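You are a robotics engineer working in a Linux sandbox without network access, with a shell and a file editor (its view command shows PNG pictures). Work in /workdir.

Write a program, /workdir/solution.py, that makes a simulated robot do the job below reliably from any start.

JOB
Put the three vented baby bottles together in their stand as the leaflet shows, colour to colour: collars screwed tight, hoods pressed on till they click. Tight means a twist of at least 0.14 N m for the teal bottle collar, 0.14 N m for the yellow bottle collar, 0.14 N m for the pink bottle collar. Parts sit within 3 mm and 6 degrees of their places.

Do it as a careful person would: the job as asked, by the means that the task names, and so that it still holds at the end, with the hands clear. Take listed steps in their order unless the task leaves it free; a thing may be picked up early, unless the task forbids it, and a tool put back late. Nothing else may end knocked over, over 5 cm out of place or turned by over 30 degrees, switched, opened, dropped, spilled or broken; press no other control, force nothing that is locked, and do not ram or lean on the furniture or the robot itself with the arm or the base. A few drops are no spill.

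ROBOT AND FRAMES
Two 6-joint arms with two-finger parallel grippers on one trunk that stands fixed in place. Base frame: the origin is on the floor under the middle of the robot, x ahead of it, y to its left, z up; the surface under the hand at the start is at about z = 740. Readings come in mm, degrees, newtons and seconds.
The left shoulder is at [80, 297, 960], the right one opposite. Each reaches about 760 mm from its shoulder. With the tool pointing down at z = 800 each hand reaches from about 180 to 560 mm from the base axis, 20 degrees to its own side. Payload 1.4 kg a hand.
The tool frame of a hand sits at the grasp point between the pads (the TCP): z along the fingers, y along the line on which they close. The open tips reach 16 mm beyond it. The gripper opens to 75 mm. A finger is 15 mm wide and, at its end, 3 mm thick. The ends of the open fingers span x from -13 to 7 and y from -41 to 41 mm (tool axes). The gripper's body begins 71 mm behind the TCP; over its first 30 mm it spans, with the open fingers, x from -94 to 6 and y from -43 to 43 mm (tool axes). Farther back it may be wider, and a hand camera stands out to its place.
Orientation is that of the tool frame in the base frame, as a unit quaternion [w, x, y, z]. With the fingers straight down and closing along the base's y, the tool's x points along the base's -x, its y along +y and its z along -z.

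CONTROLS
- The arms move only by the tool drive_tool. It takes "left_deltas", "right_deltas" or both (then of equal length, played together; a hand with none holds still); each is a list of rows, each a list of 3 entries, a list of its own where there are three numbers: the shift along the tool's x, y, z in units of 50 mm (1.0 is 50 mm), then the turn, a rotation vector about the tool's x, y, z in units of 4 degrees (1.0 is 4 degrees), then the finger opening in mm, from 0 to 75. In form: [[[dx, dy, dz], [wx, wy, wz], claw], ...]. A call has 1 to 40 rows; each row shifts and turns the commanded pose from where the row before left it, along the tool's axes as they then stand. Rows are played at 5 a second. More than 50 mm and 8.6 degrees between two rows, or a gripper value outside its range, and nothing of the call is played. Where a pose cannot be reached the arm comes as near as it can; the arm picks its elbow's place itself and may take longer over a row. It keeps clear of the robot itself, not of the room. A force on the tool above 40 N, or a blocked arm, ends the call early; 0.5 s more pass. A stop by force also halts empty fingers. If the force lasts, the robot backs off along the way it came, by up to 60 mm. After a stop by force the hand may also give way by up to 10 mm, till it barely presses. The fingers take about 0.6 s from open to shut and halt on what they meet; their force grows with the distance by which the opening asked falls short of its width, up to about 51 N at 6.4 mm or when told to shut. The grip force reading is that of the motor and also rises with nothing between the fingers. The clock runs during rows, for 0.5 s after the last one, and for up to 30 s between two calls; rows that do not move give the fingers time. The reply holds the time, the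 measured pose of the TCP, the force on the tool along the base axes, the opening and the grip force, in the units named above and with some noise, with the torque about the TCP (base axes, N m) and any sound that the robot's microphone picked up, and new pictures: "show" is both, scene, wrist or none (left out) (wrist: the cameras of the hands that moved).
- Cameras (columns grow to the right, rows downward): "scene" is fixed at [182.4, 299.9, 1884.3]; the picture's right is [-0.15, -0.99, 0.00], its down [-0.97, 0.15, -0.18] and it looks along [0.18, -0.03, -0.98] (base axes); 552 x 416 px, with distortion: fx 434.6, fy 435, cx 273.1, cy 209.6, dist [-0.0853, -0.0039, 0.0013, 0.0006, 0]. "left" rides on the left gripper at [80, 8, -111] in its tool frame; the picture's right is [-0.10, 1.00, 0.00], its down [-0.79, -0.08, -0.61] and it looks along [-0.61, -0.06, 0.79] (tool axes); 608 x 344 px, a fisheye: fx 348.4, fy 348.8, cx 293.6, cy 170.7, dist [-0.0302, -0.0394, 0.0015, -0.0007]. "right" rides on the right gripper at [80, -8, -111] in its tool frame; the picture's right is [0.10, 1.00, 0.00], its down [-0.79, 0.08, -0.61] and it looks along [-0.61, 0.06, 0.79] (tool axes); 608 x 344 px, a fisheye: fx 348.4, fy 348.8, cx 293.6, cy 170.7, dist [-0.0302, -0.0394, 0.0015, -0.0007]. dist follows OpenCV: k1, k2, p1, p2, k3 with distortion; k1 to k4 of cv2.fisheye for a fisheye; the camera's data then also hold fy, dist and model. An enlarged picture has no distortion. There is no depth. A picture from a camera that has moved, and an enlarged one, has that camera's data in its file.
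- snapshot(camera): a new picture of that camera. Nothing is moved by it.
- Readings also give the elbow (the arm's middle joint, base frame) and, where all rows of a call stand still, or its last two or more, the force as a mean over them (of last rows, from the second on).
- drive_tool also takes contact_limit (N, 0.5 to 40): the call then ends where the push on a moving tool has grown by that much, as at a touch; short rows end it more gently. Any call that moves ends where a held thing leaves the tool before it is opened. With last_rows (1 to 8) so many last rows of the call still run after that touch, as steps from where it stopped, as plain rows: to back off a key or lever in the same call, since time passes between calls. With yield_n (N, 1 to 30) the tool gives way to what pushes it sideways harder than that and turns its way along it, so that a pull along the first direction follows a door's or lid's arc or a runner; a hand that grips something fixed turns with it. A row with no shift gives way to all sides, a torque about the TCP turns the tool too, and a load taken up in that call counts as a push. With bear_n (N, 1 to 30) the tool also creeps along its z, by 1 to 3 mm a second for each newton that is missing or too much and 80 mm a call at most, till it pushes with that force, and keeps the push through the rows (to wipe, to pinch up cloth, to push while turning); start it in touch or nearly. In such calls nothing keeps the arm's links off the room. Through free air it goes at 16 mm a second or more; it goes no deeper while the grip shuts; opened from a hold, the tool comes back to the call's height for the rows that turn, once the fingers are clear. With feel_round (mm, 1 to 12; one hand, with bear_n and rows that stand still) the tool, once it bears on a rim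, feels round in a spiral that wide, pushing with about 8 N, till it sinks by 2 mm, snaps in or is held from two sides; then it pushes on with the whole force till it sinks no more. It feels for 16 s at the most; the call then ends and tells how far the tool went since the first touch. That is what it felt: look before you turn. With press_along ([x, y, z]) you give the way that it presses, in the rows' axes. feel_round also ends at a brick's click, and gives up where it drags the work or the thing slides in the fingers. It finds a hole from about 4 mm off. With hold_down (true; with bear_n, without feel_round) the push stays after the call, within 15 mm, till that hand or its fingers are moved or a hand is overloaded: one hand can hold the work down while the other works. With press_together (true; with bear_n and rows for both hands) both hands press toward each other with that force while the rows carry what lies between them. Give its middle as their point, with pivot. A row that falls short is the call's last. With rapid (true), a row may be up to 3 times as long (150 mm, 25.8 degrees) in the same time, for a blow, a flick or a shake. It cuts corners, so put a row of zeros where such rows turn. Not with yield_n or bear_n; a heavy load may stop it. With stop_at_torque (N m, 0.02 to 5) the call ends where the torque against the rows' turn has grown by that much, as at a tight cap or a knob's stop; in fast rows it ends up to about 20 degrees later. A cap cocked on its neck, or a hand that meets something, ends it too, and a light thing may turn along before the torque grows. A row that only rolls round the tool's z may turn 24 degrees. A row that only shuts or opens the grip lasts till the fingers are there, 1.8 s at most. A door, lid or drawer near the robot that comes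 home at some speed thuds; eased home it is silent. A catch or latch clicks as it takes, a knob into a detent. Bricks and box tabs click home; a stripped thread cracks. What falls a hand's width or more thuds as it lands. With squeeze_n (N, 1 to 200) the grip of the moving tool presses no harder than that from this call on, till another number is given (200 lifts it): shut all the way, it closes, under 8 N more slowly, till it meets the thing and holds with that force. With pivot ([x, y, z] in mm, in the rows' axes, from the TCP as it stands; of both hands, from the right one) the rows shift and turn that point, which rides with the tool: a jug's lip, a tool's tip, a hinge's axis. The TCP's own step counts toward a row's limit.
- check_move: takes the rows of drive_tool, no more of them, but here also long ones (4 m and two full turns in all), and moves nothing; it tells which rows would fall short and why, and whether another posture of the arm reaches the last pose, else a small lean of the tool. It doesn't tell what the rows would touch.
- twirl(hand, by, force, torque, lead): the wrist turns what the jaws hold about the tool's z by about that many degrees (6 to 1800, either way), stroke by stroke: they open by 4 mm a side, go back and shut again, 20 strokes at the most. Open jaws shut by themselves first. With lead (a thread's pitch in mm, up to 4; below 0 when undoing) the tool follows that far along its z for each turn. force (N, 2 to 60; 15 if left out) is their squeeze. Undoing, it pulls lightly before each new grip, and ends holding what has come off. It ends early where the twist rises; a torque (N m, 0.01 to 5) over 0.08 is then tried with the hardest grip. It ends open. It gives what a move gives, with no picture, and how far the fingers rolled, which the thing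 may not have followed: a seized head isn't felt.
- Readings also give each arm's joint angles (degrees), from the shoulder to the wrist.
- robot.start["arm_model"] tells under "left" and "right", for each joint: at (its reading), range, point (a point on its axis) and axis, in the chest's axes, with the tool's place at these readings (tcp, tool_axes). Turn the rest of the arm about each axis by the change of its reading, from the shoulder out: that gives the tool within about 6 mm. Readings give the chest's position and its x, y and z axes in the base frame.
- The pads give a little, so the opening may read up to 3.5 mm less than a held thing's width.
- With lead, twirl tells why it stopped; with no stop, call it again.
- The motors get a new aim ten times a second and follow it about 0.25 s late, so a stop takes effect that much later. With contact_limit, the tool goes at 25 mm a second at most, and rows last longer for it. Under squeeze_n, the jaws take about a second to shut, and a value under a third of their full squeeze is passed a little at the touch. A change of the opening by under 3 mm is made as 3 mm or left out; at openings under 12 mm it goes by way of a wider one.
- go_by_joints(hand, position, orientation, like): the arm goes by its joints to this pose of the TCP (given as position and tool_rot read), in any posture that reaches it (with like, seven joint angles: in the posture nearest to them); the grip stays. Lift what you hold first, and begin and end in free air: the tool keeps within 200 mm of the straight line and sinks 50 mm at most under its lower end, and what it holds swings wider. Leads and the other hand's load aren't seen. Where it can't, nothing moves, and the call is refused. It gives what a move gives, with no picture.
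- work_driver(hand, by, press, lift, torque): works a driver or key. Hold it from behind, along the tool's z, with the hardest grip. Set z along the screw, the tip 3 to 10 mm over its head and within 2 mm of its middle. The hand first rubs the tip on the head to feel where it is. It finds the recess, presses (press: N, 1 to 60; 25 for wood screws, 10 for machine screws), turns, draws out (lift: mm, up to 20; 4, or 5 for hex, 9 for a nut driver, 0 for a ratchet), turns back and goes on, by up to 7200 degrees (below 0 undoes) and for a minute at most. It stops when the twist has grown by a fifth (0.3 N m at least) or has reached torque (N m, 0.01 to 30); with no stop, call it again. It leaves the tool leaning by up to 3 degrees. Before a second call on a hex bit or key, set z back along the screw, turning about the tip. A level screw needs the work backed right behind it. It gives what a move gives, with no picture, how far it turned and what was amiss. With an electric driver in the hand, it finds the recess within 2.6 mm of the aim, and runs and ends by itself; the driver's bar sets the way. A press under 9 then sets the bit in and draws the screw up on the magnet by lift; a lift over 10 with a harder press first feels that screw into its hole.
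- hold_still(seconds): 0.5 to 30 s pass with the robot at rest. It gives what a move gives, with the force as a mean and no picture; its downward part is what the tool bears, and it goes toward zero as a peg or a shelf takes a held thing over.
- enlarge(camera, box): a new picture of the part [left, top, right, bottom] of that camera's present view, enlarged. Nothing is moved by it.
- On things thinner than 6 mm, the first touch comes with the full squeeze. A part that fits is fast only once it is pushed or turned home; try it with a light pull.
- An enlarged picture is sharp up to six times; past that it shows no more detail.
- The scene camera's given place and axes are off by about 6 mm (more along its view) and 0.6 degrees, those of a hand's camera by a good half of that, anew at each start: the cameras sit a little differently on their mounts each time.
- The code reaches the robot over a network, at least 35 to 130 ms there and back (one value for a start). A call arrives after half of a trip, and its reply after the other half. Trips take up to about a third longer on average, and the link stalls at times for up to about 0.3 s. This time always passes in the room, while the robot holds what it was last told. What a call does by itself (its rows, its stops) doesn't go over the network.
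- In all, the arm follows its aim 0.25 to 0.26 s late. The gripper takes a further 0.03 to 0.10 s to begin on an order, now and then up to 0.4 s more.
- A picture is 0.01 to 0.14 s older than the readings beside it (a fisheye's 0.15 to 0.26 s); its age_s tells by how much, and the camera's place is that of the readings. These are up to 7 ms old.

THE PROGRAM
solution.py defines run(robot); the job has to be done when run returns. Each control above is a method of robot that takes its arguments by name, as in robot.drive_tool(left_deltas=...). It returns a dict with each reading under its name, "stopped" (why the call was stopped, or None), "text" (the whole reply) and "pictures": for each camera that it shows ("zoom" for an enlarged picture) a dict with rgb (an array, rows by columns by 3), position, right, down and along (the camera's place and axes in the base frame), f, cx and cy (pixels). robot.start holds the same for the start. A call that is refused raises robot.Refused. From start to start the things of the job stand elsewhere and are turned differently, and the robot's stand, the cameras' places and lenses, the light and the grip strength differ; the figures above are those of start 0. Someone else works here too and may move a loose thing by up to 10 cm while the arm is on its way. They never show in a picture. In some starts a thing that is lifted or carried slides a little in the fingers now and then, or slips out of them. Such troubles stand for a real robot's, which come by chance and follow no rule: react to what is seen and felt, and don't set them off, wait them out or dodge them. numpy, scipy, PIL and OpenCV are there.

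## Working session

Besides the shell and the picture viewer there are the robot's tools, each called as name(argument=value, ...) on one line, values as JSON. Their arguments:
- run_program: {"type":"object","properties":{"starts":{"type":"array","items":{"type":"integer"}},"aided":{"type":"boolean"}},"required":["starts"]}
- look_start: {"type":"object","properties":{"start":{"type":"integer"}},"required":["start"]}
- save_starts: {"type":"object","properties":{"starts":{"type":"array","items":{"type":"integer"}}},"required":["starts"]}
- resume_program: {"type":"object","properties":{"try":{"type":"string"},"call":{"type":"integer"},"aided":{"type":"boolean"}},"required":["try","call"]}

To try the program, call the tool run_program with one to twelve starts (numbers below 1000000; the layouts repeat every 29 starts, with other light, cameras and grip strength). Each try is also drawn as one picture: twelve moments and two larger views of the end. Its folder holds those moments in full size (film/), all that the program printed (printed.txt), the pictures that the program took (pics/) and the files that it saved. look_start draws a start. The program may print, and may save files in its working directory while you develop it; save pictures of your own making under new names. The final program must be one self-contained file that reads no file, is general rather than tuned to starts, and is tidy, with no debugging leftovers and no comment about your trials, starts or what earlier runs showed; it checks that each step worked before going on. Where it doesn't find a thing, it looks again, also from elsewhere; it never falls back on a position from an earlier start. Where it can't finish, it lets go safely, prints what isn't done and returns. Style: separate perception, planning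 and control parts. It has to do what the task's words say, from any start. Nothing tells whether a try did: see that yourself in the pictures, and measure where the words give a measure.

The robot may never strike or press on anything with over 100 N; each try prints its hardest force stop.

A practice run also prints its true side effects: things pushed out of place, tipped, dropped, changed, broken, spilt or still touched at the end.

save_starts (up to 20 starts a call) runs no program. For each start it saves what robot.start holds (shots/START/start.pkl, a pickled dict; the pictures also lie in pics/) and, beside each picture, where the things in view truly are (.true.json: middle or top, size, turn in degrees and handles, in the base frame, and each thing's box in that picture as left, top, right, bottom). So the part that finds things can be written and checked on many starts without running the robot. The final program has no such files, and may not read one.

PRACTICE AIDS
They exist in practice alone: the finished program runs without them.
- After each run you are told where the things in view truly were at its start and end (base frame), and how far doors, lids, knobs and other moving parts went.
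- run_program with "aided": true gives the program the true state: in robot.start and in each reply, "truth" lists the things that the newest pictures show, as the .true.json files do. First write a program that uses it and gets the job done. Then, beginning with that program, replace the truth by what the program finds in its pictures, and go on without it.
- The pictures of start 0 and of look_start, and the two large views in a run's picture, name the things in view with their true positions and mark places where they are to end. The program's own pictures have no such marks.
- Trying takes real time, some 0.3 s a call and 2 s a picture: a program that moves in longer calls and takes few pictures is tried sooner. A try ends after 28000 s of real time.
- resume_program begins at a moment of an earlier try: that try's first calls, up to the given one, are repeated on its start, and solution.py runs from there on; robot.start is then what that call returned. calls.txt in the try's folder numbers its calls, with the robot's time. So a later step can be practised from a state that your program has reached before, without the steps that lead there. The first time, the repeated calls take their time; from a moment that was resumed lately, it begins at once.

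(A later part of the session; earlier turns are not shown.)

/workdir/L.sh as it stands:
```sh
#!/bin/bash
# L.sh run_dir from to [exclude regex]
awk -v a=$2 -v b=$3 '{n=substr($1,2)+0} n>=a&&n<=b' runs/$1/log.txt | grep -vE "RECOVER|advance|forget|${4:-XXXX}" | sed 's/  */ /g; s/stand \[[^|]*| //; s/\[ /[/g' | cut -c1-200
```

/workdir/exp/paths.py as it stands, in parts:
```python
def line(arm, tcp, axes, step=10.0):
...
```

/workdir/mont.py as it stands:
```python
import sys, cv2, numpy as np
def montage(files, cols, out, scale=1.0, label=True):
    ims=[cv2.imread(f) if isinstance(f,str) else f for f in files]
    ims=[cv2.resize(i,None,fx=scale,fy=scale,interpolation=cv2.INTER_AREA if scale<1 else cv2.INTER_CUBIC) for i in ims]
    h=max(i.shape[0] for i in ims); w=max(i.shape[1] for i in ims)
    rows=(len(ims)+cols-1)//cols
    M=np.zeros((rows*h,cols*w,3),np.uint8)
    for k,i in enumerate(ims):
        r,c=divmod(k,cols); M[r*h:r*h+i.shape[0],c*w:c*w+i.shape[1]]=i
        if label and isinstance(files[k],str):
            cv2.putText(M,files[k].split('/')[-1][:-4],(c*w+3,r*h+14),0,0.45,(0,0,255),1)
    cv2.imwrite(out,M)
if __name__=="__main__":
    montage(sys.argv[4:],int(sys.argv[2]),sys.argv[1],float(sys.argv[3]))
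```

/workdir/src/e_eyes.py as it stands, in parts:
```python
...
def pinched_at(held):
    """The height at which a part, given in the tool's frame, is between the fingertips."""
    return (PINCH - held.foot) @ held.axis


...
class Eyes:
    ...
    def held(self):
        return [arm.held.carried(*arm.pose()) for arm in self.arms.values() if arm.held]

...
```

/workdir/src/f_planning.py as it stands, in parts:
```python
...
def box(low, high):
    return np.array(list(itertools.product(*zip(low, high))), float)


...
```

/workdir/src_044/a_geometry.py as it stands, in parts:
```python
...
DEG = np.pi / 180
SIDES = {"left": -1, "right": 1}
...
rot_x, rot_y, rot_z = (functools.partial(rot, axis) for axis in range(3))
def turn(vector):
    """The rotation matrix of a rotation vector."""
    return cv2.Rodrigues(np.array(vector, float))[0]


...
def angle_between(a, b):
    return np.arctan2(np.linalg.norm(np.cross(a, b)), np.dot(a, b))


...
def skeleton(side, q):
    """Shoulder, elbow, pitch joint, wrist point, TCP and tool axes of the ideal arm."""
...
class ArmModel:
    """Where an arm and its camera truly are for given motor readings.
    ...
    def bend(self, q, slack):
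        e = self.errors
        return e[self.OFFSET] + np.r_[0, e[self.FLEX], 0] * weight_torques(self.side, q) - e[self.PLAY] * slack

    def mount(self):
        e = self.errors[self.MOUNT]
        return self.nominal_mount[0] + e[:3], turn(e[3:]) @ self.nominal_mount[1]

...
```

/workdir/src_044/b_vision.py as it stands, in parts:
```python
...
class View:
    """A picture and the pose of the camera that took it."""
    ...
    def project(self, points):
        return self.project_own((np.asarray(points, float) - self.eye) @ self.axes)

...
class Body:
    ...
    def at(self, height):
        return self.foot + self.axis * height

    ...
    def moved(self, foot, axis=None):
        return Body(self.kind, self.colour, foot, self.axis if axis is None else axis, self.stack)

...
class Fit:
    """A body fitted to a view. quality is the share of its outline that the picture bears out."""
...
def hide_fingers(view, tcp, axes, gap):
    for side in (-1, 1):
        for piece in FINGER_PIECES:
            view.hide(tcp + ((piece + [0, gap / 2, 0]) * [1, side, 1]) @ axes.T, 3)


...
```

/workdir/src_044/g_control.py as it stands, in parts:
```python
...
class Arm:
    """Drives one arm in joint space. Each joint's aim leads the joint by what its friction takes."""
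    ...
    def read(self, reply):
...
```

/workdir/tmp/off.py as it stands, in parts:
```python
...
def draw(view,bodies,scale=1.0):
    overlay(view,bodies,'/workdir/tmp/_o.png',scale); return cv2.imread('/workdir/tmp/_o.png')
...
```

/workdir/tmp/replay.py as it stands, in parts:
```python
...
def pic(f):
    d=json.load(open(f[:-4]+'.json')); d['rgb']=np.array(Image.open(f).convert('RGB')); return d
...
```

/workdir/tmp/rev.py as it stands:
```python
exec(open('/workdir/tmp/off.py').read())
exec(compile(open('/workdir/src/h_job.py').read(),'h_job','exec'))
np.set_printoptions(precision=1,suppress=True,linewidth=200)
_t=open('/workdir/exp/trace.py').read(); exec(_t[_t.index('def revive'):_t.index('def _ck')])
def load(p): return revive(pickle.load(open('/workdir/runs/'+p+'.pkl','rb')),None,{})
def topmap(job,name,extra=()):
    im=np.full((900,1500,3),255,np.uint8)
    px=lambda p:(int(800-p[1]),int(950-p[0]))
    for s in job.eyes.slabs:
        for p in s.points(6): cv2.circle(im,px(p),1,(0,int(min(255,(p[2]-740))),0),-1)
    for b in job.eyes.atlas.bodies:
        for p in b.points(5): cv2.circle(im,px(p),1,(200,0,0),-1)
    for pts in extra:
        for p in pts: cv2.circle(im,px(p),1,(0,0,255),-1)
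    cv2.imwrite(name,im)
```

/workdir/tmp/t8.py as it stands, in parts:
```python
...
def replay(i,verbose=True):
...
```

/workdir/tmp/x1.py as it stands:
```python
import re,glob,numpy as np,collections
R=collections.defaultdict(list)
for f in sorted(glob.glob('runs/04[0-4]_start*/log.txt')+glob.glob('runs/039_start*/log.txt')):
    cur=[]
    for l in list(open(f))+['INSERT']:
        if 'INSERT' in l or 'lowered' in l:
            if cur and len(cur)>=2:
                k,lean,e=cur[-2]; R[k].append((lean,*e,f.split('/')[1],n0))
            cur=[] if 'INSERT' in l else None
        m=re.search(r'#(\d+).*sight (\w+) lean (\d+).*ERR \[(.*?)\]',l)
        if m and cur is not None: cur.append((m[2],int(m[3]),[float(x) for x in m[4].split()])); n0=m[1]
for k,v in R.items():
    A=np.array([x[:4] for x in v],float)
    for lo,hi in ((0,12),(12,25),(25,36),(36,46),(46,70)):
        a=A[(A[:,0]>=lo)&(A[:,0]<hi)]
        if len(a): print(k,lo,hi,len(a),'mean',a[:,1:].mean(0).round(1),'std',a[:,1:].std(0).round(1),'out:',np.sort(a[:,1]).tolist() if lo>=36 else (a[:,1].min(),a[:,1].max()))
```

```bash
cd /workdir && ./L.sh 045_start269 0 220; sed -i "s#glob.glob('runs/04\[0-4\]_start\*/log.txt')+glob.glob('runs/039_start\*/log.txt')#glob.glob('runs/045_start*/log.txt')#" tmp/x1.py; python3 tmp/x1.py
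```

```text
#23 59s note yellow hood@[203.8 535.4 740. ] (np.float64(0.6282051469270999),)
#27 71s note yellow well@[208.5 762.2 740. ] (0.7058823704719543,)
#30 81s SURVEY [(yellow hood, 0), (yellow well, 0)] missing [] slabs [array([552., 420., 822.]), array([775.9, 158.5, 870. ])] shift [array([-10.5, -8.2, -0.3]), array([-10.2, -5. , 1.2])]
#30 81s PICK Move(0 left teal bottle@[309.2 247.4 740. ] lean15 )
#37 107s settle x1 step mm [0.3 1.3 0.4]
#38 107s reloc bottle q0.89 n246 ray/side/up [-0.4 0. -0.3] elbow 137 
#40 110s gap 51.0 crept [0. 0. 0.]
#41 113s INSERT left teal well@[435.8 130.2 740. ]
#45 119s held q [44 57 49 63 62] d [-9.2 0.7 -3.8] ang 44.3 
#45 119s locate teal well q0.43 n78 d [0.4 -0.1 0.4] FAILED
#45 119s sight bottle lean 29 est [45.4 3. 59. ] tilt [-40. -2.8] q64
#45 119s >>> Trying again: the way leads out of reach.
#47 124s INSERT left teal well@[435.9 130.2 740. ]
#51 132s held q [49 52 54 55 50] d [0. 0. 0.] ang 0.0 
#51 132s sight bottle lean 29 est [1.4 0.4 36.1] tilt [-0.7 -0.3] q55
#53 135s held q [46 50 47 54 35] d [0. 0. 0.] ang 0.0 
#53 135s sight bottle lean 29 est [1.5 2.1 29.6] tilt [-0.3 -0.4] q54
#54 138s settle x1 step mm [0.9 8.4 -0.6]
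#55 138s held q [45 55 45 56 41] d [6. 1. -6.8] ang 6.7 
#55 138s sight bottle lean 22 est [-8.3 1.5 38.9] tilt [6. 1.6] q57
#56 141s settle x1 step mm [-0.7 18. -0.7]
#59 146s held q [7 25 32 30 22] d [0. 0. 0.] ang 0.0 FAILED
#59 146s >>> Trying again: the teal bottle is not to be seen in the fingers.
#61 151s PUT_DOWN left teal bottle@[290. 200. 740.]
#63 154s held q [8 21 24 19 21] d [0. 0. 0.] ang 0.0 FAILED
#65 157s held q [5 24 25 15 18] d [0. 0. 0.] ang 0.0 FAILED
#68 164s note teal bottle@[290.5 197.7 740. ] (3,)
#68 164s PICK Move(0 left teal bottle@[290.5 197.7 740. ] lean8 )
#70 171s DOUBT teal bottle@[290.5 197.7 740. ]
#72 176s DOUBT teal bottle@[290.5 197.7 740. ]
#74 183s DOUBT teal bottle@[290.5 197.7 740. ]
#74 183s FORGOT teal bottle@[290.5 197.7 740. ] in inspect merit 0.5
#74 183s >>> Trying again: the teal bottle is not where it was.
#76 186s SEARCH [bottle]
#78 189s note teal bottle@[273.1 276.1 765.8] ax[3.5 -57.2 0.3] (0.9406779408454895,)
#78 189s onseat bottle q0.43 n30 d [-4.1 5.3 -4.2] ax [0.5 -9.6] FAILED
#78 189s onseat bottle q0.29 n59 d [-5.8 -4.7 -0.5] ax [0.9 17.9] FAILED
#78 189s onseat bottle q0.28 n98 d [1. 4.6 -2.3] ax [-14. 11.7] FAILED
#78 189s onseat bottle q0.00 n0 d [0. 0. 0.] ax [0. 0.] FAILED
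#80 199s searched; missing []
#80 199s PICK Move(4 left yellow bottle@[617.6 271.2 739.9] lean28 )
#87 215s settle x1 step mm [1.5 0.5 -1.4]
#88 215s reloc bottle q0.73 n244 ray/side/up [-0.7 -0.9 0.2] elbow 58 
#90 218s gap 51.2 crept [0. 0. 0.]
#91 220s INSERT left yellow well@[378.9 73.4 740. ]
#95 228s sight bottle lean 28 est [-3.7 -1. 35. ] tilt [0.4 -0. ] q86
#97 231s sight bottle lean 28 est [-0.3 -0.9 30.8] tilt [-0.2 -0. ] q87
#98 234s settle x1 step mm [0.7 11. -0.8]
#99 234s sight bottle lean 28 est [3.4 -1. 31.5] tilt [-1. -0.] q88
#102 239s sight bottle lean 28 est [0.8 0.6 0.3] tilt [-0.3 0. ] q88
#102 239s lowered True F [-0.7 0.1 3.1]
#105 244s onseat yellow bottle q0.90 n133 d [0.8 0.3 0.2] ax [-0.1 -0. ] 
#105 244s truth: bottle [381 82 802] t0 z748.0
#105 244s PICK Move(3 left pink bottle@[407.3 310.1 740. ] lean8 )
#112 259s settle x1 step mm [-0.9 0.6 1.5]
#113 259s reloc bottle q0.90 n248 ray/side/up [-0.6 1.4 -0.2] elbow 104 
#115 263s gap 50.8 crept [0.2 0.1 -0.1]
#116 265s INSERT left pink well@[322.3 16.5 740. ]
#120 274s sight bottle lean 8 est [-0.1 1.3 37. ] tilt [-0. -0.4] q90
#122 277s sight bottle lean 8 est [-0.2 1.1 28.9] tilt [0.3 -0. ] q88
#123 280s settle x1 step mm [-0.8 7.7 -1.1]
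#124 280s sight bottle lean 8 est [0.4 1.9 28.8] tilt [0.2 -0.2] q91
#125 283s settle x1 step mm [-0.9 7.6 -0.4]
#128 288s sight bottle lean 7 est [-0.3 0.5 0.4] tilt [-0. 0.1] q86
#128 288s lowered True F [0.4 -0.2 4.4]
#131 292s onseat pink bottle q0.86 n138 d [0.6 0.6 1.1] ax [-0. 0.1] 
#131 292s truth: bottle [324 25 802] t0 z748.0
#131 292s PICK Move(6 left teal bottle@[273. 276.2 765.4] ax[3.5 -57.2 0.3] lean55 )
#137 305s [drive_tool] ['the left forearm leant on something, up to 13 N']
#138 307s [drive_tool] ['the left forearm leant on something, up to 16 N']
#139 310s [drive_tool] ['the left forearm leant on something, up to 22 N']
#140 312s [drive_tool] ['the left forearm leant on something, up to 29 N', 'stopped in row 7 (left hand): the arm was blocked (forearm on something outside); the commanded pose is now the measured one
#140 312s >>> Trying again: stopped in row 7 (left hand): the arm was blocked (forearm on something outside); the commanded pose is now the measured one.
#143 316s PICK Move(6 left teal bottle@[272.7 276.5 765.8] ax[3.5 -57.2 0.3] lean55 )
#149 329s [drive_tool] ['the left forearm leant on something, up to 17 N']
#150 331s [drive_tool] ['the left forearm leant on something, up to 19 N']
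#151 334s [drive_tool] ['the left forearm leant on something, up to 23 N']
#152 337s [drive_tool] ['the left forearm leant on something, up to 28 N', 'stopped in row 9 (left hand): the arm was blocked (forearm on something outside); the commanded pose is now the measured one
#152 337s >>> Trying again: stopped in row 9 (left hand): the arm was blocked (forearm on something outside); the commanded pose is now the measured one.
#153 338s [drive_tool] ['the left forearm leant on something, up to 9 N']
#155 341s PICK Move(14 left teal bottle@[272.3 276.5 766.2] ax[3.5 -57.2 0.3] lean55 )
#160 352s locate teal bottle q0.98 n129 d [-2.4 -0.6 0.8] ax [5.9 -57. ] 
#161 355s [drive_tool] ['the left forearm leant on something, up to 19 N']
#162 357s [drive_tool] ['the left forearm leant on something, up to 21 N']
#163 360s [drive_tool] ['the left forearm leant on something, up to 26 N']
#164 363s [drive_tool] ['the left forearm leant on something, up to 33 N', 'hardest press of base, trunk or arm so far: 33 N', 'stopped in row 9 (left hand): the arm was blocked (forearm on something 
#164 363s >>> Trying again: stopped in row 9 (left hand): the arm was blocked (forearm on something outside); the commanded pose is now the measured one.
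#165 364s [drive_tool] ['the left forearm leant on something, up to 8 N', 'hardest press of base, trunk or arm so far: 33 N']
#166 366s [drive_tool] ['the left forearm leant on something, up to 5 N', 'hardest press of base, trunk or arm so far: 33 N']
#167 367s [drive_tool] ['hardest press of base, trunk or arm so far: 33 N']
#167 367s PICK Move(22 left teal bottle@[272.2 276.5 766.2] ax[3.5 -57.2 0.3] lean55 )
#168 372s [drive_tool] ['hardest press of base, trunk or arm so far: 33 N']
#170 374s [drive_tool] ['hardest press of base, trunk or arm so far: 33 N']
#171 378s [drive_tool] ['hardest press of base, trunk or arm so far: 33 N']
#173 381s [drive_tool] ['the left forearm leant on something, up to 22 N', 'hardest press of base, trunk or arm so far: 33 N']
#174 384s [drive_tool] ['the left forearm leant on something, up to 22 N', 'hardest press of base, trunk or arm so far: 33 N']
#175 386s [drive_tool] ['the left forearm leant on something, up to 26 N', 'hardest press of base, trunk or arm so far: 33 N']
#176 389s [drive_tool] ['the left forearm leant on something, up to 31 N', 'hardest press of base, trunk or arm so far: 33 N', 'stopped in row 9 (left hand): the arm was blocked (forearm on something 
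#176 389s >>> Trying again: stopped in row 9 (left hand): the arm was blocked (forearm on something outside); the commanded pose is now the measured one.
#177 390s [drive_tool] ['the left forearm leant on something, up to 8 N', 'hardest press of base, trunk or arm so far: 33 N']
#178 392s [drive_tool] ['the left forearm leant on something, up to 6 N', 'hardest press of base, trunk or arm so far: 33 N']
#179 394s [drive_tool] ['hardest press of base, trunk or arm so far: 33 N']
#179 394s PICK Move(30 left teal bottle@[272.2 276.6 766.4] ax[3.5 -57.2 0.3] lean55 )
#180 399s [drive_tool] ['hardest press of base, trunk or arm so far: 33 N']
#182 401s [drive_tool] ['hardest press of base, trunk or arm so far: 33 N']
#183 404s [drive_tool] ['hardest press of base, trunk or arm so far: 33 N']
#184 404s locate teal bottle q0.98 n128 d [-3.6 -0.3 1. ] ax [7.5 -56.8] 
#185 408s [drive_tool] ['the left forearm leant on something, up to 21 N', 'hardest press of base, trunk or arm so far: 33 N']
#186 410s [drive_tool] ['the left forearm leant on something, up to 21 N', 'hardest press of base, trunk or arm so far: 33 N']
#187 413s [drive_tool] ['the left forearm leant on something, up to 27 N', 'hardest press of base, trunk or arm so far: 33 N', 'stopped in row 9 (left hand): the arm was blocked (forearm on something 
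#187 413s >>> Trying again: stopped in row 9 (left hand): the arm was blocked (forearm on something outside); the commanded pose is now the measured one.
#188 414s [drive_tool] ['the left forearm leant on something, up to 7 N', 'hardest press of base, trunk or arm so far: 33 N']
#189 417s [drive_tool] ['the left forearm leant on something, up to 5 N', 'hardest press of base, trunk or arm so far: 33 N']
#190 418s [drive_tool] ['hardest press of base, trunk or arm so far: 33 N']
#190 418s PICK Move(38 left teal bottle@[272.2 276.6 766.5] ax[3.5 -57.2 0.3] lean55 )
#191 424s [drive_tool] ['hardest press of base, trunk or arm so far: 33 N']
#193 425s [drive_tool] ['hardest press of base, trunk or arm so far: 33 N']
#194 429s [drive_tool] ['hardest press of base, trunk or arm so far: 33 N']
#195 429s locate teal bottle q0.99 n128 d [-4. -0.4 0.9] ax [8.1 -56.7] 
#196 432s [drive_tool] ['the left forearm leant on something, up to 20 N', 'hardest press of base, trunk or arm so far: 33 N']
#197 435s [drive_tool] ['the left forearm leant on something, up to 21 N', 'hardest press of base, trunk or arm so far: 33 N']
#198 437s [drive_tool] ['the left forearm leant on something, up to 25 N', 'hardest press of base, trunk or arm so far: 33 N']
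#199 440s [drive_tool] ['the left forearm leant on something, up to 32 N', 'hardest press of base, trunk or arm so far: 33 N', 'stopped in row 9 (left hand): the arm was blocked (forearm on something 
#199 440s >>> Trying again: stopped in row 9 (left hand): the arm was blocked (forearm on something outside); the commanded pose is now the measured one.
#200 441s [drive_tool] ['the left forearm leant on something, up to 7 N', 'hardest press of base, trunk or arm so far: 33 N']
#201 444s [drive_tool] ['the left forearm leant on something, up to 5 N', 'hardest press of base, trunk or arm so far: 33 N']
#202 445s [drive_tool] ['hardest press of base, trunk or arm so far: 33 N']
#202 445s PICK Move(46 left teal bottle@[272.1 276.6 766.5] ax[3.5 -57.2 0.3] lean55 )
#203 451s [drive_tool] ['hardest press of base, trunk or arm so far: 33 N']
#205 452s [drive_tool] ['hardest press of base, trunk or arm so far: 33 N']
#206 456s [drive_tool] ['hardest press of base, trunk or arm so far: 33 N']
#207 456s locate teal bottle q0.98 n131 d [-3.2 -0.2 0.3] ax [8.3 -56.7] 
#208 460s [drive_tool] ['the left forearm leant on something, up to 22 N', 'hardest press of base, trunk or arm so far: 33 N']
#209 462s [drive_tool] ['the left forearm leant on something, up to 22 N', 'hardest press of base, trunk or arm so far: 33 N']
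#210 465s [drive_tool] ['the left forearm leant on something, up to 26 N', 'hardest press of base, trunk or arm so far: 33 N', 'stopped in row 9 (left hand): the arm was blocked (forearm on something 
#210 465s >>> Trying again: stopped in row 9 (left hand): the arm was blocked (forearm on something outside); the commanded pose is now the measured one.
#211 466s [drive_tool] ['the left forearm leant on something, up to 8 N', 'hardest press of base, trunk or arm so far: 33 N']
#212 469s [drive_tool] ['the left forearm leant on something, up to 5 N', 'hardest press of base, trunk or arm so far: 33 N']
#213 470s [drive_tool] ['hardest press of base, trunk or arm so far: 33 N']
#213 470s PICK Move(54 left teal bottle@[272.2 276.6 766.5] ax[3.5 -57.2 0.3] lean55 )
#214 476s [drive_tool] ['hardest press of base, trunk or arm so far: 33 N']
#215 476s DOUBT teal bottle@[272.2 276.6 766.5] ax[3.5 -57.2 0.3]
#216 481s [drive_tool] ['hardest press of base, trunk or arm so far: 33 N']
#217 481s locate teal well q0.90 n29 d [11. 2.4 0.1] 
#217 481s onseat bottle q0.46 n26 d [-3.9 -4.3 -3.7] ax [-16.6 -1.4] FAILED
#217 481s DOUBT teal bottle@[272.2 276.6 766.5] ax[3.5 -57.2 0.3]
#218 492s [drive_tool] ['hardest press of base, trunk or arm so far: 33 N']
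#219 492s locate teal well q0.96 n55 d [10.7 2.5 -0.1] 
#219 492s onseat bottle q0.35 n77 d [3.1 4.6 3.2] ax [-11.9 12.8] FAILED
#219 492s DOUBT teal bottle@[272.3 276.5 766.5] ax[3.5 -57.2 0.3]
#219 492s FORGOT teal bottle@[272.3 276.5 766.5] ax[3.5 -57.2 0.3] in inspect merit 0.5
#219 492s >>> Trying again: the teal bottle is not where it was.
#220 498s [drive_tool] ['hardest press of base, trunk or arm so far: 33 N']
vent 0 12 1 mean [ 2.5  0.4 -0.2] std [0. 0. 0.] out: (np.float64(2.5), np.float64(2.5))
vent 12 25 15 mean [1.1 1.3 0.3] std [3.6 3.3 0.4] out: (np.float64(-1.1), np.float64(11.0))
vent 25 36 4 mean [ 2.1 -2.3  0.3] std [3.3 4.1 0.9] out: (np.float64(-0.5), np.float64(7.7))
vent 36 46 4 mean [ 0.2  0.2 -0.3] std [0.4 0.4 0.4] out: [-0.3, 0.0, 0.1, 0.8]
vent 46 70 3 mean [ 0.2 -0.4 -0.2] std [0.6 0.5 0.2] out: [-0.3, -0.2, 1.0]
teat 12 25 13 mean [-0.2 -0.  -0.2] std [0.4 0.4 0.4] out: (np.float64(-0.9), np.float64(0.6))
teat 25 36 4 mean [ 0.   0.1 -0.7] std [0.5 0.7 0.3] out: (np.float64(-0.5), np.float64(0.8))
teat 36 46 6 mean [-0.7 -0.2 -0.4] std [1.2 0.6 0.7] out: [-2.7, -1.8, -0.8, -0.1, 0.4, 0.9]
teat 46 70 2 mean [-0.  -0.7 -0.1] std [0.4 0.1 0.4] out: [-0.5, 0.4]
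collar 12 25 11 mean [ 0.1  0.1 -0.1] std [0.5 0.4 0.5] out: (np.float64(-0.5), np.float64(1.2))
collar 25 36 6 mean [ 0.4 -0.2 -0.2] std [0.2 0.3 0.5] out: (np.float64(-0.1), np.float64(0.6))
collar 36 46 3 mean [-1.2 -0.3  0.1] std [0.3 0.3 0.6] out: [-1.6, -1.3, -0.8]
collar 46 70 6 mean [-2.2  0.2  0.1] std [0.4 0.8 0.3] out: [-2.5, -2.5, -2.3, -2.2, -1.9, -1.5]
hood 0 12 1 mean [0.  1.  0.8] std [0. 0. 0.] out: (np.float64(0.0), np.float64(0.0))
hood 12 25 5 mean [ 0.3 -0.1 -0.9] std [0.6 0.3 0.4] out: (np.float64(-0.6), np.float64(1.2))
hood 25 36 8 mean [ 0.   0.  -0.8] std [0.8 0.3 0.5] out: (np.float64(-1.4), np.float64(1.2))
hood 36 46 4 mean [ 0.1 -0.2 -0.4] std [0.7 0.3 0.2] out: [-1.0, 0.3, 0.4, 0.7]
```

```bash
cd /workdir/runs/045_start269 && ls v00[3-7]*.jpg f00*.jpg | tr '\n' ' '; cd /workdir; python3 mont.py tmp/m.jpg 3 1 runs/045_start269/v0038.jpg runs/045_start269/v0043.jpg runs/045_start269/v0045.jpg runs/045_start269/v0049.jpg runs/045_start269/v0051.jpg runs/045_start269/v0053.jpg runs/045_start269/v0055.jpg runs/045_start269/v0059.jpg runs/045_start269/v0063.jpg; awk '$1>=36 && $1<=60 || $1>=133 && $1<=141' runs/045_start269/trim.txt | awk '{print $1,$2,$(NF-5),$(NF-4),$(NF-3),$(NF-2),$(NF-1),$NF}'
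```

```text
f0045.jpg f0059.jpg f0063.jpg f0065.jpg f0078.jpg v0032.jpg v0035.jpg v0038.jpg v0043.jpg v0045.jpg v0049.jpg v0051.jpg v0053.jpg v0055.jpg v0059.jpg v0063.jpg v0065.jpg v0070.jpg v0072.jpg v0074.jpg v0078.jpg 37 left -9.0 7.0 137.0 24.0 7.0 17.0
42 left -40.0 13.0 106.0 48.0 -3.0 -18.0
44 left -22.0 32.0 91.0 45.0 2.0 -1.0
48 left -29.0 12.0 103.0 67.0 4.0 52.0
50 left -39.0 39.0 91.0 55.0 -27.0 83.0
54 left -39.0 40.0 92.0 53.0 -27.0 83.0
56 left -40.0 40.0 92.0 53.0 -27.0 83.0
135 left -52.0 35.0 110.0 62.0 -26.0 21.0
138 left -47.0 39.0 116.0 45.0 -29.0 27.0
139 left -48.0 40.0 114.0 47.0 -29.0 27.0
```

View /workdir/tmp/m.jpg

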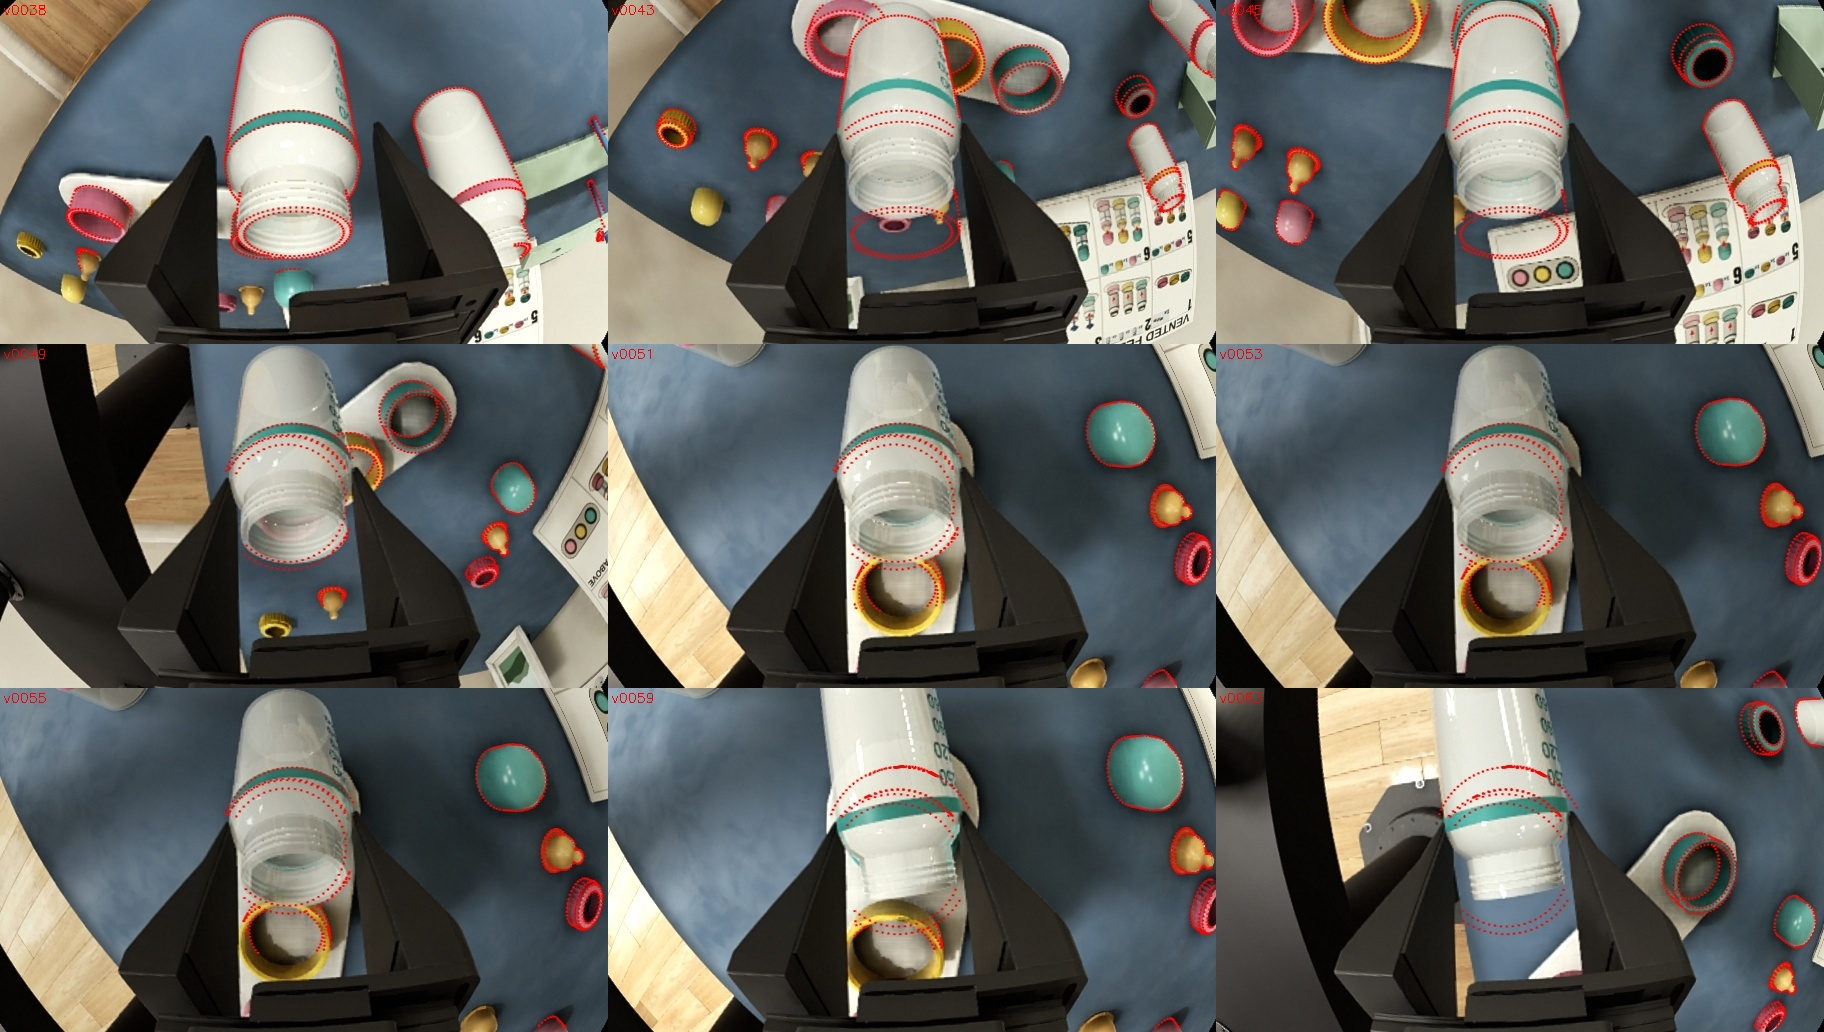

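```bash
cd /workdir && cat tmp/replay.py tmp/x2.py tmp/off.py; ls runs/045_start269/pics | head -50; sed -n 36,48p runs/045_start269/calls.txt | cut -c1-200
```

```text
exec(open('/workdir/tmp/rev.py').read())
import json,re
from PIL import Image
def pic(f):
    d=json.load(open(f[:-4]+'.json')); d['rgb']=np.array(Image.open(f).convert('RGB')); return d
def quat(q): return Rotation.from_quat([*q[1:],q[0]]).as_matrix()
class RArm:
    held=None; gap=75.
    def __init__(s,side,model): s.side,s.model,s.q,s.slack=side,model,PARKED[side],np.zeros(6)
    def pose(s): return s.model.tool(s.q,s.slack)
class Replay:
    def __init__(s,run):
        s.i=int(run.split('start')[1]); s.start=pickle.load(open(f'/workdir/shots/{s.i%29}/start.pkl','rb'))
        s.files=[f for f in sorted(glob.glob(f'/workdir/runs/{run}/pics/*.png'),key=lambda f:int(f.split('/')[-1].split('_')[0])) if '/000_' not in f]; s.k=0
        s.mount={}
        for side in SIDES:
            p=s.start['pictures'][side]; R=quat(s.start[side+'_tool_rot']); v=View(p)
            s.mount[side]=((v.eye-s.start[side+'_position'])@R,R.T@v.axes)
    def enlarge(s,**k): s.k+=1; return dict(pictures=dict(zoom=pic(s.files[s.k-1])))
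    def snapshot(s,camera): s.k+=1; return dict(pictures={camera:pic(s.files[s.k-1])})
    def next_arm(s,arms):
        f=s.files[s.k]; side=f.split('_')[-1][:-4]
        if side=='zoom': return None
        v=View(pic(f)); R=v.axes@s.mount[side][1].T; arms[side].q=inverse(side,v.eye-R@s.mount[side][0],R); return arms[side]
def truth(i):
    T={}
    for c in ('scene','left','right'):
        for t in json.load(open(f'/workdir/shots/{i}/pics/000_{c}.true.json'))['things']: T[(t['name'],tuple(t['centre']))]=t
    return list(T.values())
def resurvey(run,n=9,hook=None):
    R=Replay(run); at=Atlas(); arms={s:RArm(s,at.models[s]) for s in SIDES}; E=Eyes(R,arms,at)
    views=[E.look(survey=True)]; E.slabs=sum(find_fixtures(views),[])
    if hook: hook(E,views[-1])
    for k in range(n):
        views.append(E.look(R.next_arm(arms),survey=True))
        if hook: hook(E,views[-1])
    return E,views,R
exec(open('/workdir/tmp/rev.py').read())
def sight(p):
    D=pickle.load(open('/workdir/runs/'+p+'.pkl','rb')); v=View(D['pic']); v.eye,v.axes=D['eye'],D['axes']; hide_fingers(v,*D['pose'],D['gap'])
    col=D['a']['name'].split()[0]; col=col if col in COLOURS else None
    B=lambda fa:Body(D['kind'],col,*fa).carried(*D['pose'])
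    D['v'],D['b0'],D['b1']=v,B(D['before']),B(D['after'])
    D['others']=[Body(k,None,D['well']+f) for k,f in D['stack']]
    h=D['b1']; mid=D['seat']+np.array(D['a']['centre'])-D['b']['centre']+[0,0,62-HANDLING[h.kind].seat]
    D['true']=h.moved(mid-h.axis*h.shape.height/2); return D
if __name__=='__main__':
  ims=[]
  for n in (518,525,534):
    D=sight('044_start89/s%04d'%n); v=D['v']
    for name in ('b1','true'):
        b=D[name]; out=unit((b.middle()-v.eye))
        if name=='true': b=Fit(v,D['b1'].moved(D['b1'].foot+6*out),D['others'],(1,1,2),4*DEG).body
        for sp in (1,5):
            f=Fit(v,b,D['others'],(sp,sp,sp),4*DEG); print(n,name,sp,'q%.2f n%d'%(f.quality,f.count),(f.body.foot-D['true'].foot)@out)
        im=cv2.resize(v.rgb[...,::-1],None,fx=4,fy=4,interpolation=cv2.INTER_CUBIC); e=Edges.of(v,b,D['others'])
        for u,o in zip(e.pixels,e.outline): cv2.circle(im,tuple(np.round((u+.5)*4-.5).astype(int)),2,(0,0,255) if o else (255,0,0),-1)
        ims.append(im[380:780,800:1480])
  cv2.imwrite('/workdir/tmp/m.jpg',np.vstack([np.hstack(ims[k:k+2]) for k in (0,2,4)]))
import sys,glob,pickle,time; sys.path.insert(0,'/workdir')
from mont import montage
for f in sorted(glob.glob('/workdir/src/[a-g]_*.py')):
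    if 'd_control' not in f: exec(compile(open(f).read(),f,'exec'))
exec(open('/workdir/exp/dev.py').read())
SURV={int(f.split('start')[1].split('/')[0]):f for f in sorted(glob.glob('/workdir/runs/02[34]_start*/survey.pkl'))}
def survey(i): return pickle.load(open(SURV[i],'rb'))
def draw(view,bodies,scale=1.0):
    overlay(view,bodies,'/workdir/tmp/_o.png',scale); return cv2.imread('/workdir/tmp/_o.png')
def tbodies(D):
    T=list(D['truth'].values()); B=truth_bodies([t for t in T if t['tilt']<3]); return B
000_left.json
000_left.png
000_right.json
000_right.png
000_scene.json
000_scene.png
004_zoom.json
004_zoom.png
005_zoom.json
005_zoom.png
006_zoom.json
006_zoom.png
007_zoom.json
007_zoom.png
008_zoom.json
008_zoom.png
009_zoom.json
009_zoom.png
012_left.json
012_left.png
015_left.json
015_left.png
017_left.json
017_left.png
020_left.json
020_left.png
023_left.json
023_left.png
026_left.json
026_left.png
030_right.json
030_right.png
033_right.json
033_right.png
036_right.json
036_right.png
038_right.json
038_right.png
043_left.json
043_left.png
046_left.json
046_left.png
050_left.json
050_left.png
056_left.json
056_left.png
059_left.json
059_left.png
064_left.json
064_left.png
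36 104.7 s drive_tool
37 107.2 s drive_tool
38 107.3 s snapshot
39 108.9 s drive_tool
40 110.4 s drive_tool
41 112.6 s drive_tool
42 115.9 s drive_tool
43 116.0 s snapshot
44 119.4 s drive_tool
45 119.5 s snapshot
46 122.9 s drive_tool
47 124.0 s drive_tool
48 128.2 s drive_tool
```

```bash
cd /workdir && ls runs/045_start269/pics/*left.png | head -20 | xargs -n1 basename | tr '\n' ' '; cat > tmp/y1.py <<'E'
exec(open('/workdir/tmp/replay.py').read())
job=load('045_start269/ck0047'); arm=job.rig.arms['left']
files=sorted(glob.glob('/workdir/runs/045_start269/pics/*left.png'))
print(arm.taken.foot,arm.taken.axis,arm.held.foot,arm.held.axis,arm.gap)
ims=[]
for f in files[10:15]:
    v=View(pic(f)); v.eye,v.axes=arm.model.mount(); hide_fingers(v,np.zeros(3),np.eye(3),arm.gap)
    k=arm.taken; pivot=pinched_at(k); res=[]
    for ang in range(-50,51,5):
      for dz in range(-6,25,3):
        ax=turn([0,ang*DEG,0])@k.axis; g=k.moved(k.at(pivot)-(pivot+dz)*ax,ax)
        ft=Fit(v,g,(),(1,1,2),4*DEG,pivot=pivot+dz); res.append((ft.quality,ang,dz,ft.body))
    res.sort(key=lambda r:-r[0])
    print(f[-12:],[(round(q,2),a,d,round(pinched_at(b)-pivot,1),round(angle_between(b.axis,k.axis)/DEG)) for q,a,d,b in res[:4]])
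    ims.append(draw(v,[res[0][3]],2)[:560,300:900])
cv2.imwrite('/workdir/tmp/m.jpg',np.hstack(ims[:3]))
E
python3 tmp/y1.py
```

```text
000_left.png 012_left.png 015_left.png 017_left.png 020_left.png 023_left.png 026_left.png 043_left.png 046_left.png 050_left.png 056_left.png 059_left.png 064_left.png 066_left.png 069_left.png 071_left.png 076_left.png 081_left.png 083_left.png 089_left.png [20.1  0.  73.8] [-0.3 -0.  -1. ] [-29.4   0.7  65.1] [ 0.5  0.  -0.9] 50.8
056_left.png [(0.91, 10, 18, np.float64(17.7), 0), (0.91, 0, 15, np.float64(17.6), 0), (0.91, -5, 18, np.float64(17.7), 0), (0.91, 5, 18, np.float64(17.7), 0)]
059_left.png [(0.95, 5, 18, np.float64(17.6), 1), (0.95, 0, 18, np.float64(17.6), 1), (0.95, 0, 15, np.float64(17.6), 1), (0.94, -5, 18, np.float64(17.6), 1)]
064_left.png [(0.83, 10, 18, np.float64(17.5), 1), (0.83, 0, 18, np.float64(17.5), 1), (0.83, 0, 15, np.float64(17.5), 1), (0.82, 5, 18, np.float64(17.5), 1)]
066_left.png [(0.9, -5, 18, np.float64(17.6), 1), (0.89, 5, 18, np.float64(17.6), 1), (0.89, 0, 15, np.float64(17.6), 1), (0.89, -5, 15, np.float64(17.6), 1)]
069_left.png [(0.88, 5, 18, np.float64(17.6), 1), (0.88, 0, 18, np.float64(17.6), 1), (0.88, 10, 18, np.float64(17.6), 1), (0.88, -5, 18, np.float64(17.6), 1)]
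```

View /workdir/tmp/m.jpg

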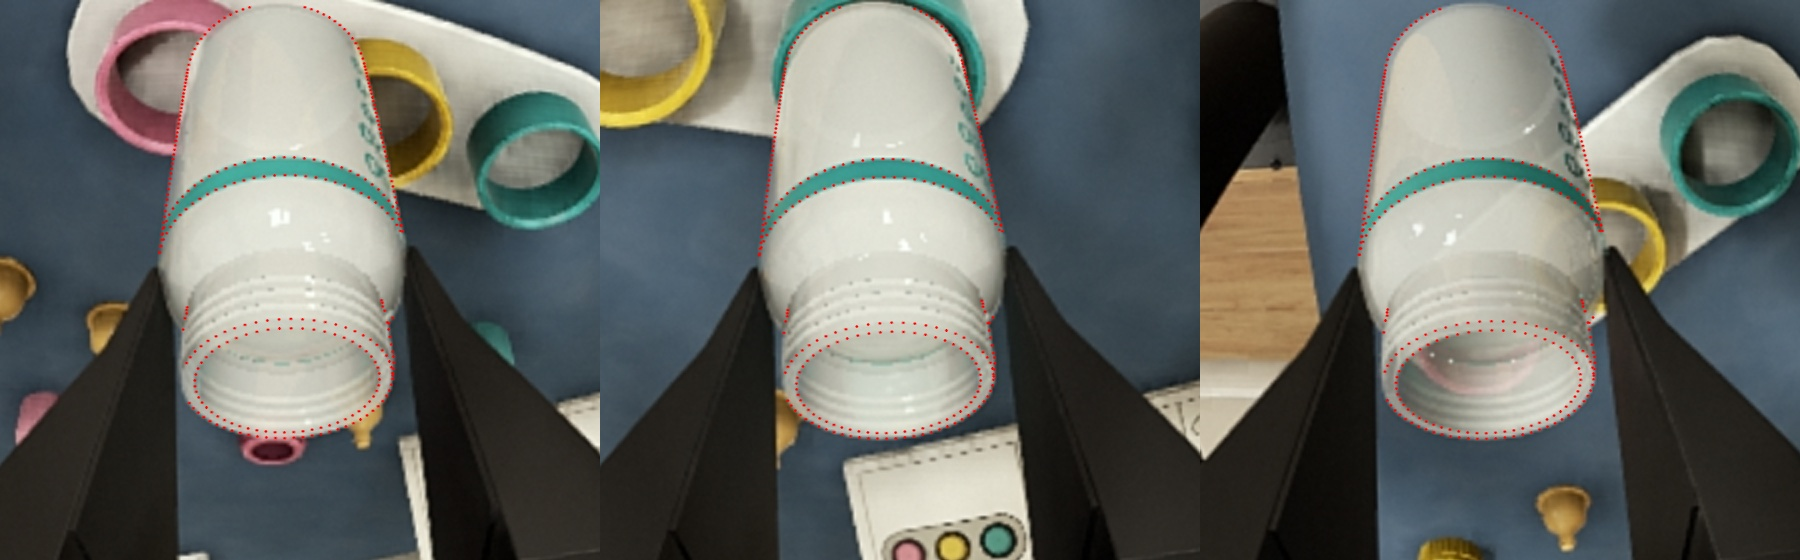

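```bash
cd /workdir && ls runs/045_start269 | grep -vE "^(v|f|s|ck)[0-9]"; ls runs/045_start269/film; python3 -c "
from PIL import Image; import glob
print(Image.open(sorted(glob.glob('runs/045_start269/film/*'))[0]).size)"; grep -l "leant on" runs/0[34]*/log.txt
```

```text
calls.txt
film
film.png
log.txt
pics
printed.txt
solution.py
start.pkl
trim.txt
00_0s.png
01_66s.png
02_135s.png
03_251s.png
04_393s.png
05_622s.png
06_904s.png
07_1117s.png
08_1378s.png
09_1794s.png
10_2210s.png
11_2638s.png
(640, 400)
runs/044_start89/log.txt
runs/045_start269/log.txt
```

```bash
cd /workdir && python3 mont.py tmp/m.jpg 2 1.5 runs/045_start269/film/0[2-5]_*.png
```

```text
(no output)
```

View /workdir/tmp/m.jpg

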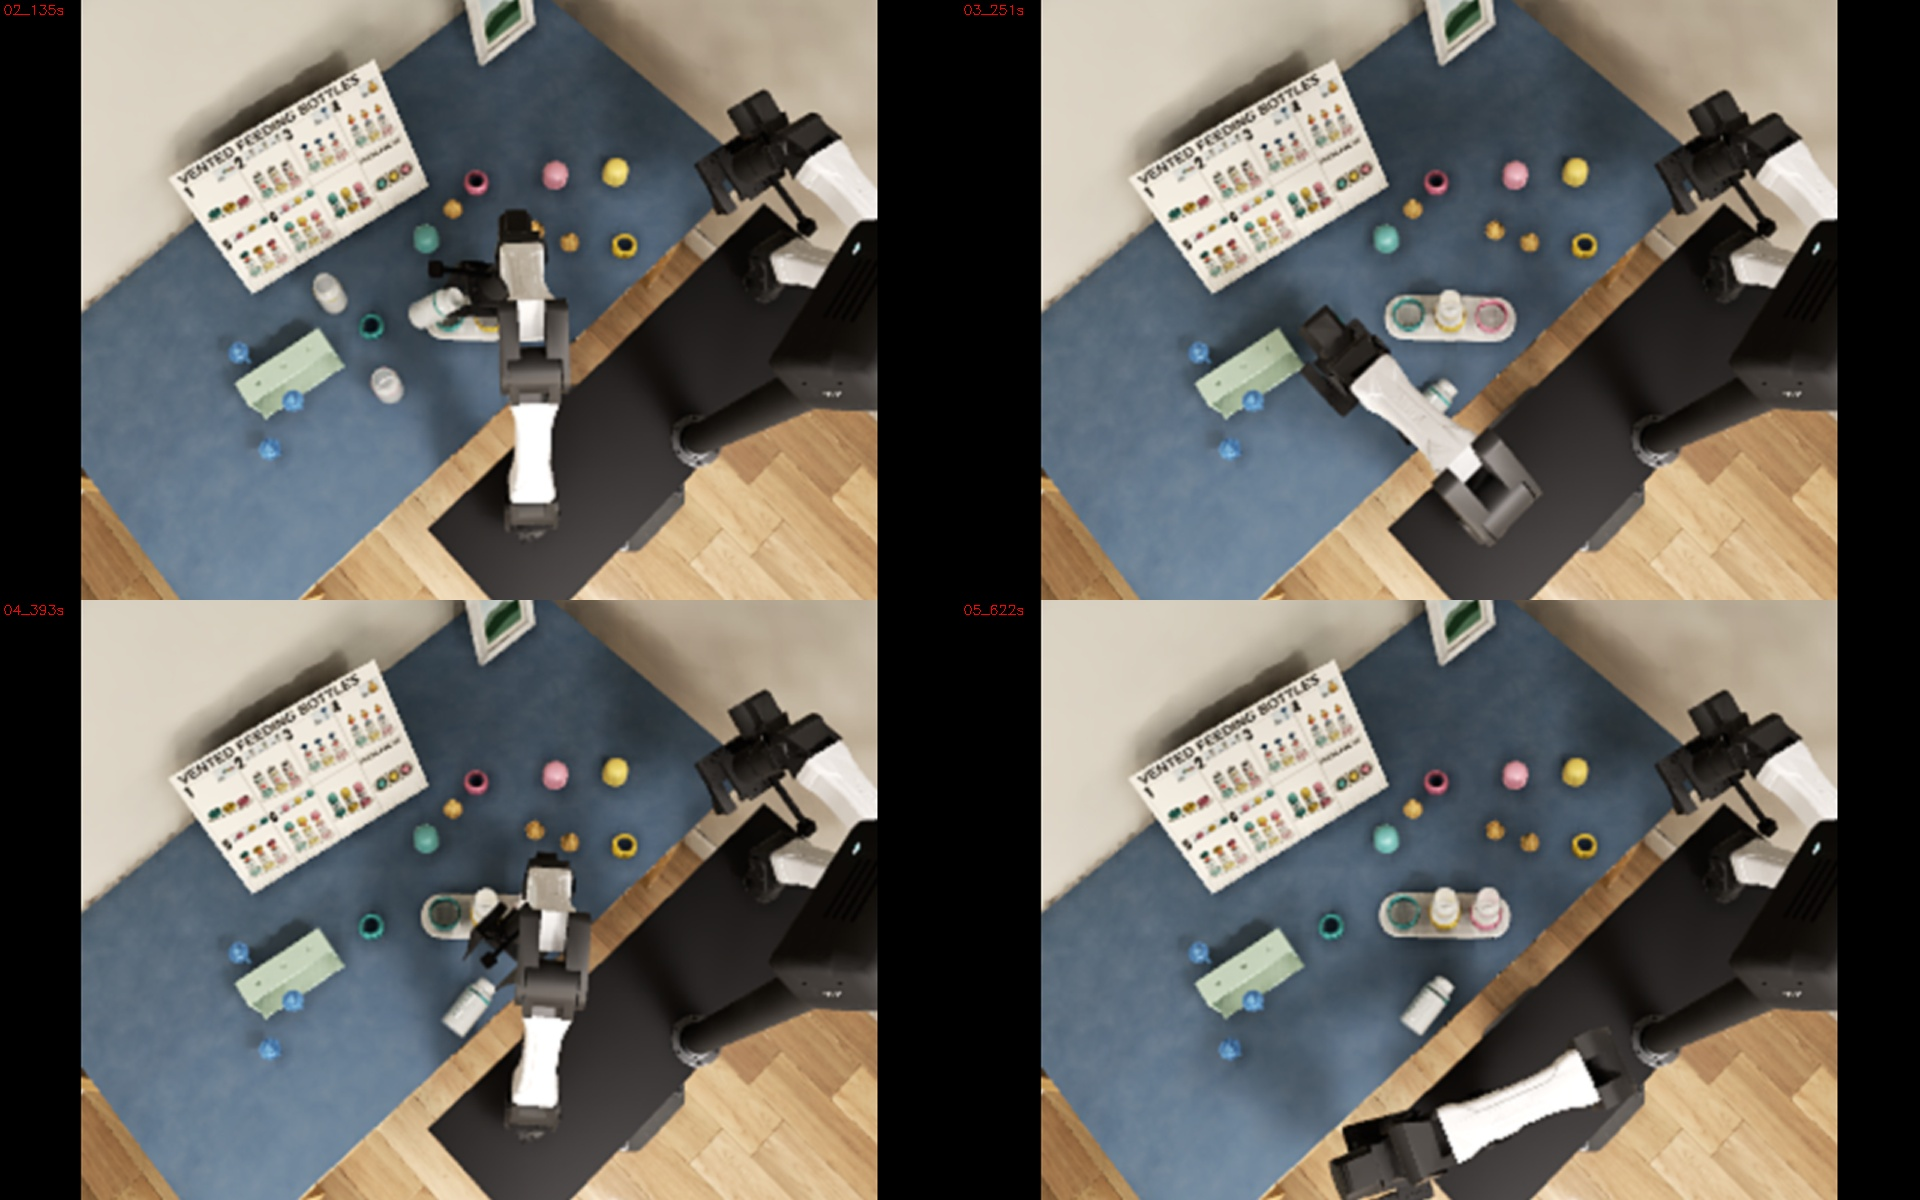

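```bash
cd /workdir && cat > tmp/y2.py <<'E'
exec(open('/workdir/tmp/replay.py').read())
ims=[]
for i in (0,3,5,8):
    S=pickle.load(open(f'/workdir/shots/{i}/start.pkl','rb')); v=View(S['pictures']['scene'])
    for side in SIDES:
        a=Arm(None,ArmModel(side),S); q=a.q+a.model.bend(a.q,0); sk=skeleton(side,q); link=rot_z(q[0])@rot_y(q[1:4].sum()-np.pi)
        c=box((25,-32,-32),(100,32,32)); P=sk[3]+c@link.T
        im=cv2.resize(v.rgb[...,::-1],None,fx=5,fy=5,interpolation=cv2.INTER_CUBIC); im=(255*(im/255.)**.5).astype(np.uint8); px=((v.project(P)+.5)*5-.5).astype(int)
        for m in range(8):
            for n in range(m):
                if (c[m]!=c[n]).sum()==1: cv2.line(im,tuple(px[m]),tuple(px[n]),(0,0,255),1)
        for p in sk[1:5]: cv2.circle(im,tuple(((v.project(p)+.5)*5).astype(int)),4,(0,255,0),-1)
        u=px.mean(0).astype(int)+[0,60]; im=np.pad(im,((230,230),(230,230),(0,0))); ims.append(im[u[1]:u[1]+460,u[0]:u[0]+460])
cv2.imwrite('/workdir/tmp/m.jpg',np.vstack([np.hstack(ims[:4]),np.hstack(ims[4:])]))
E
python3 tmp/y2.py
```

```text
(no output)
```

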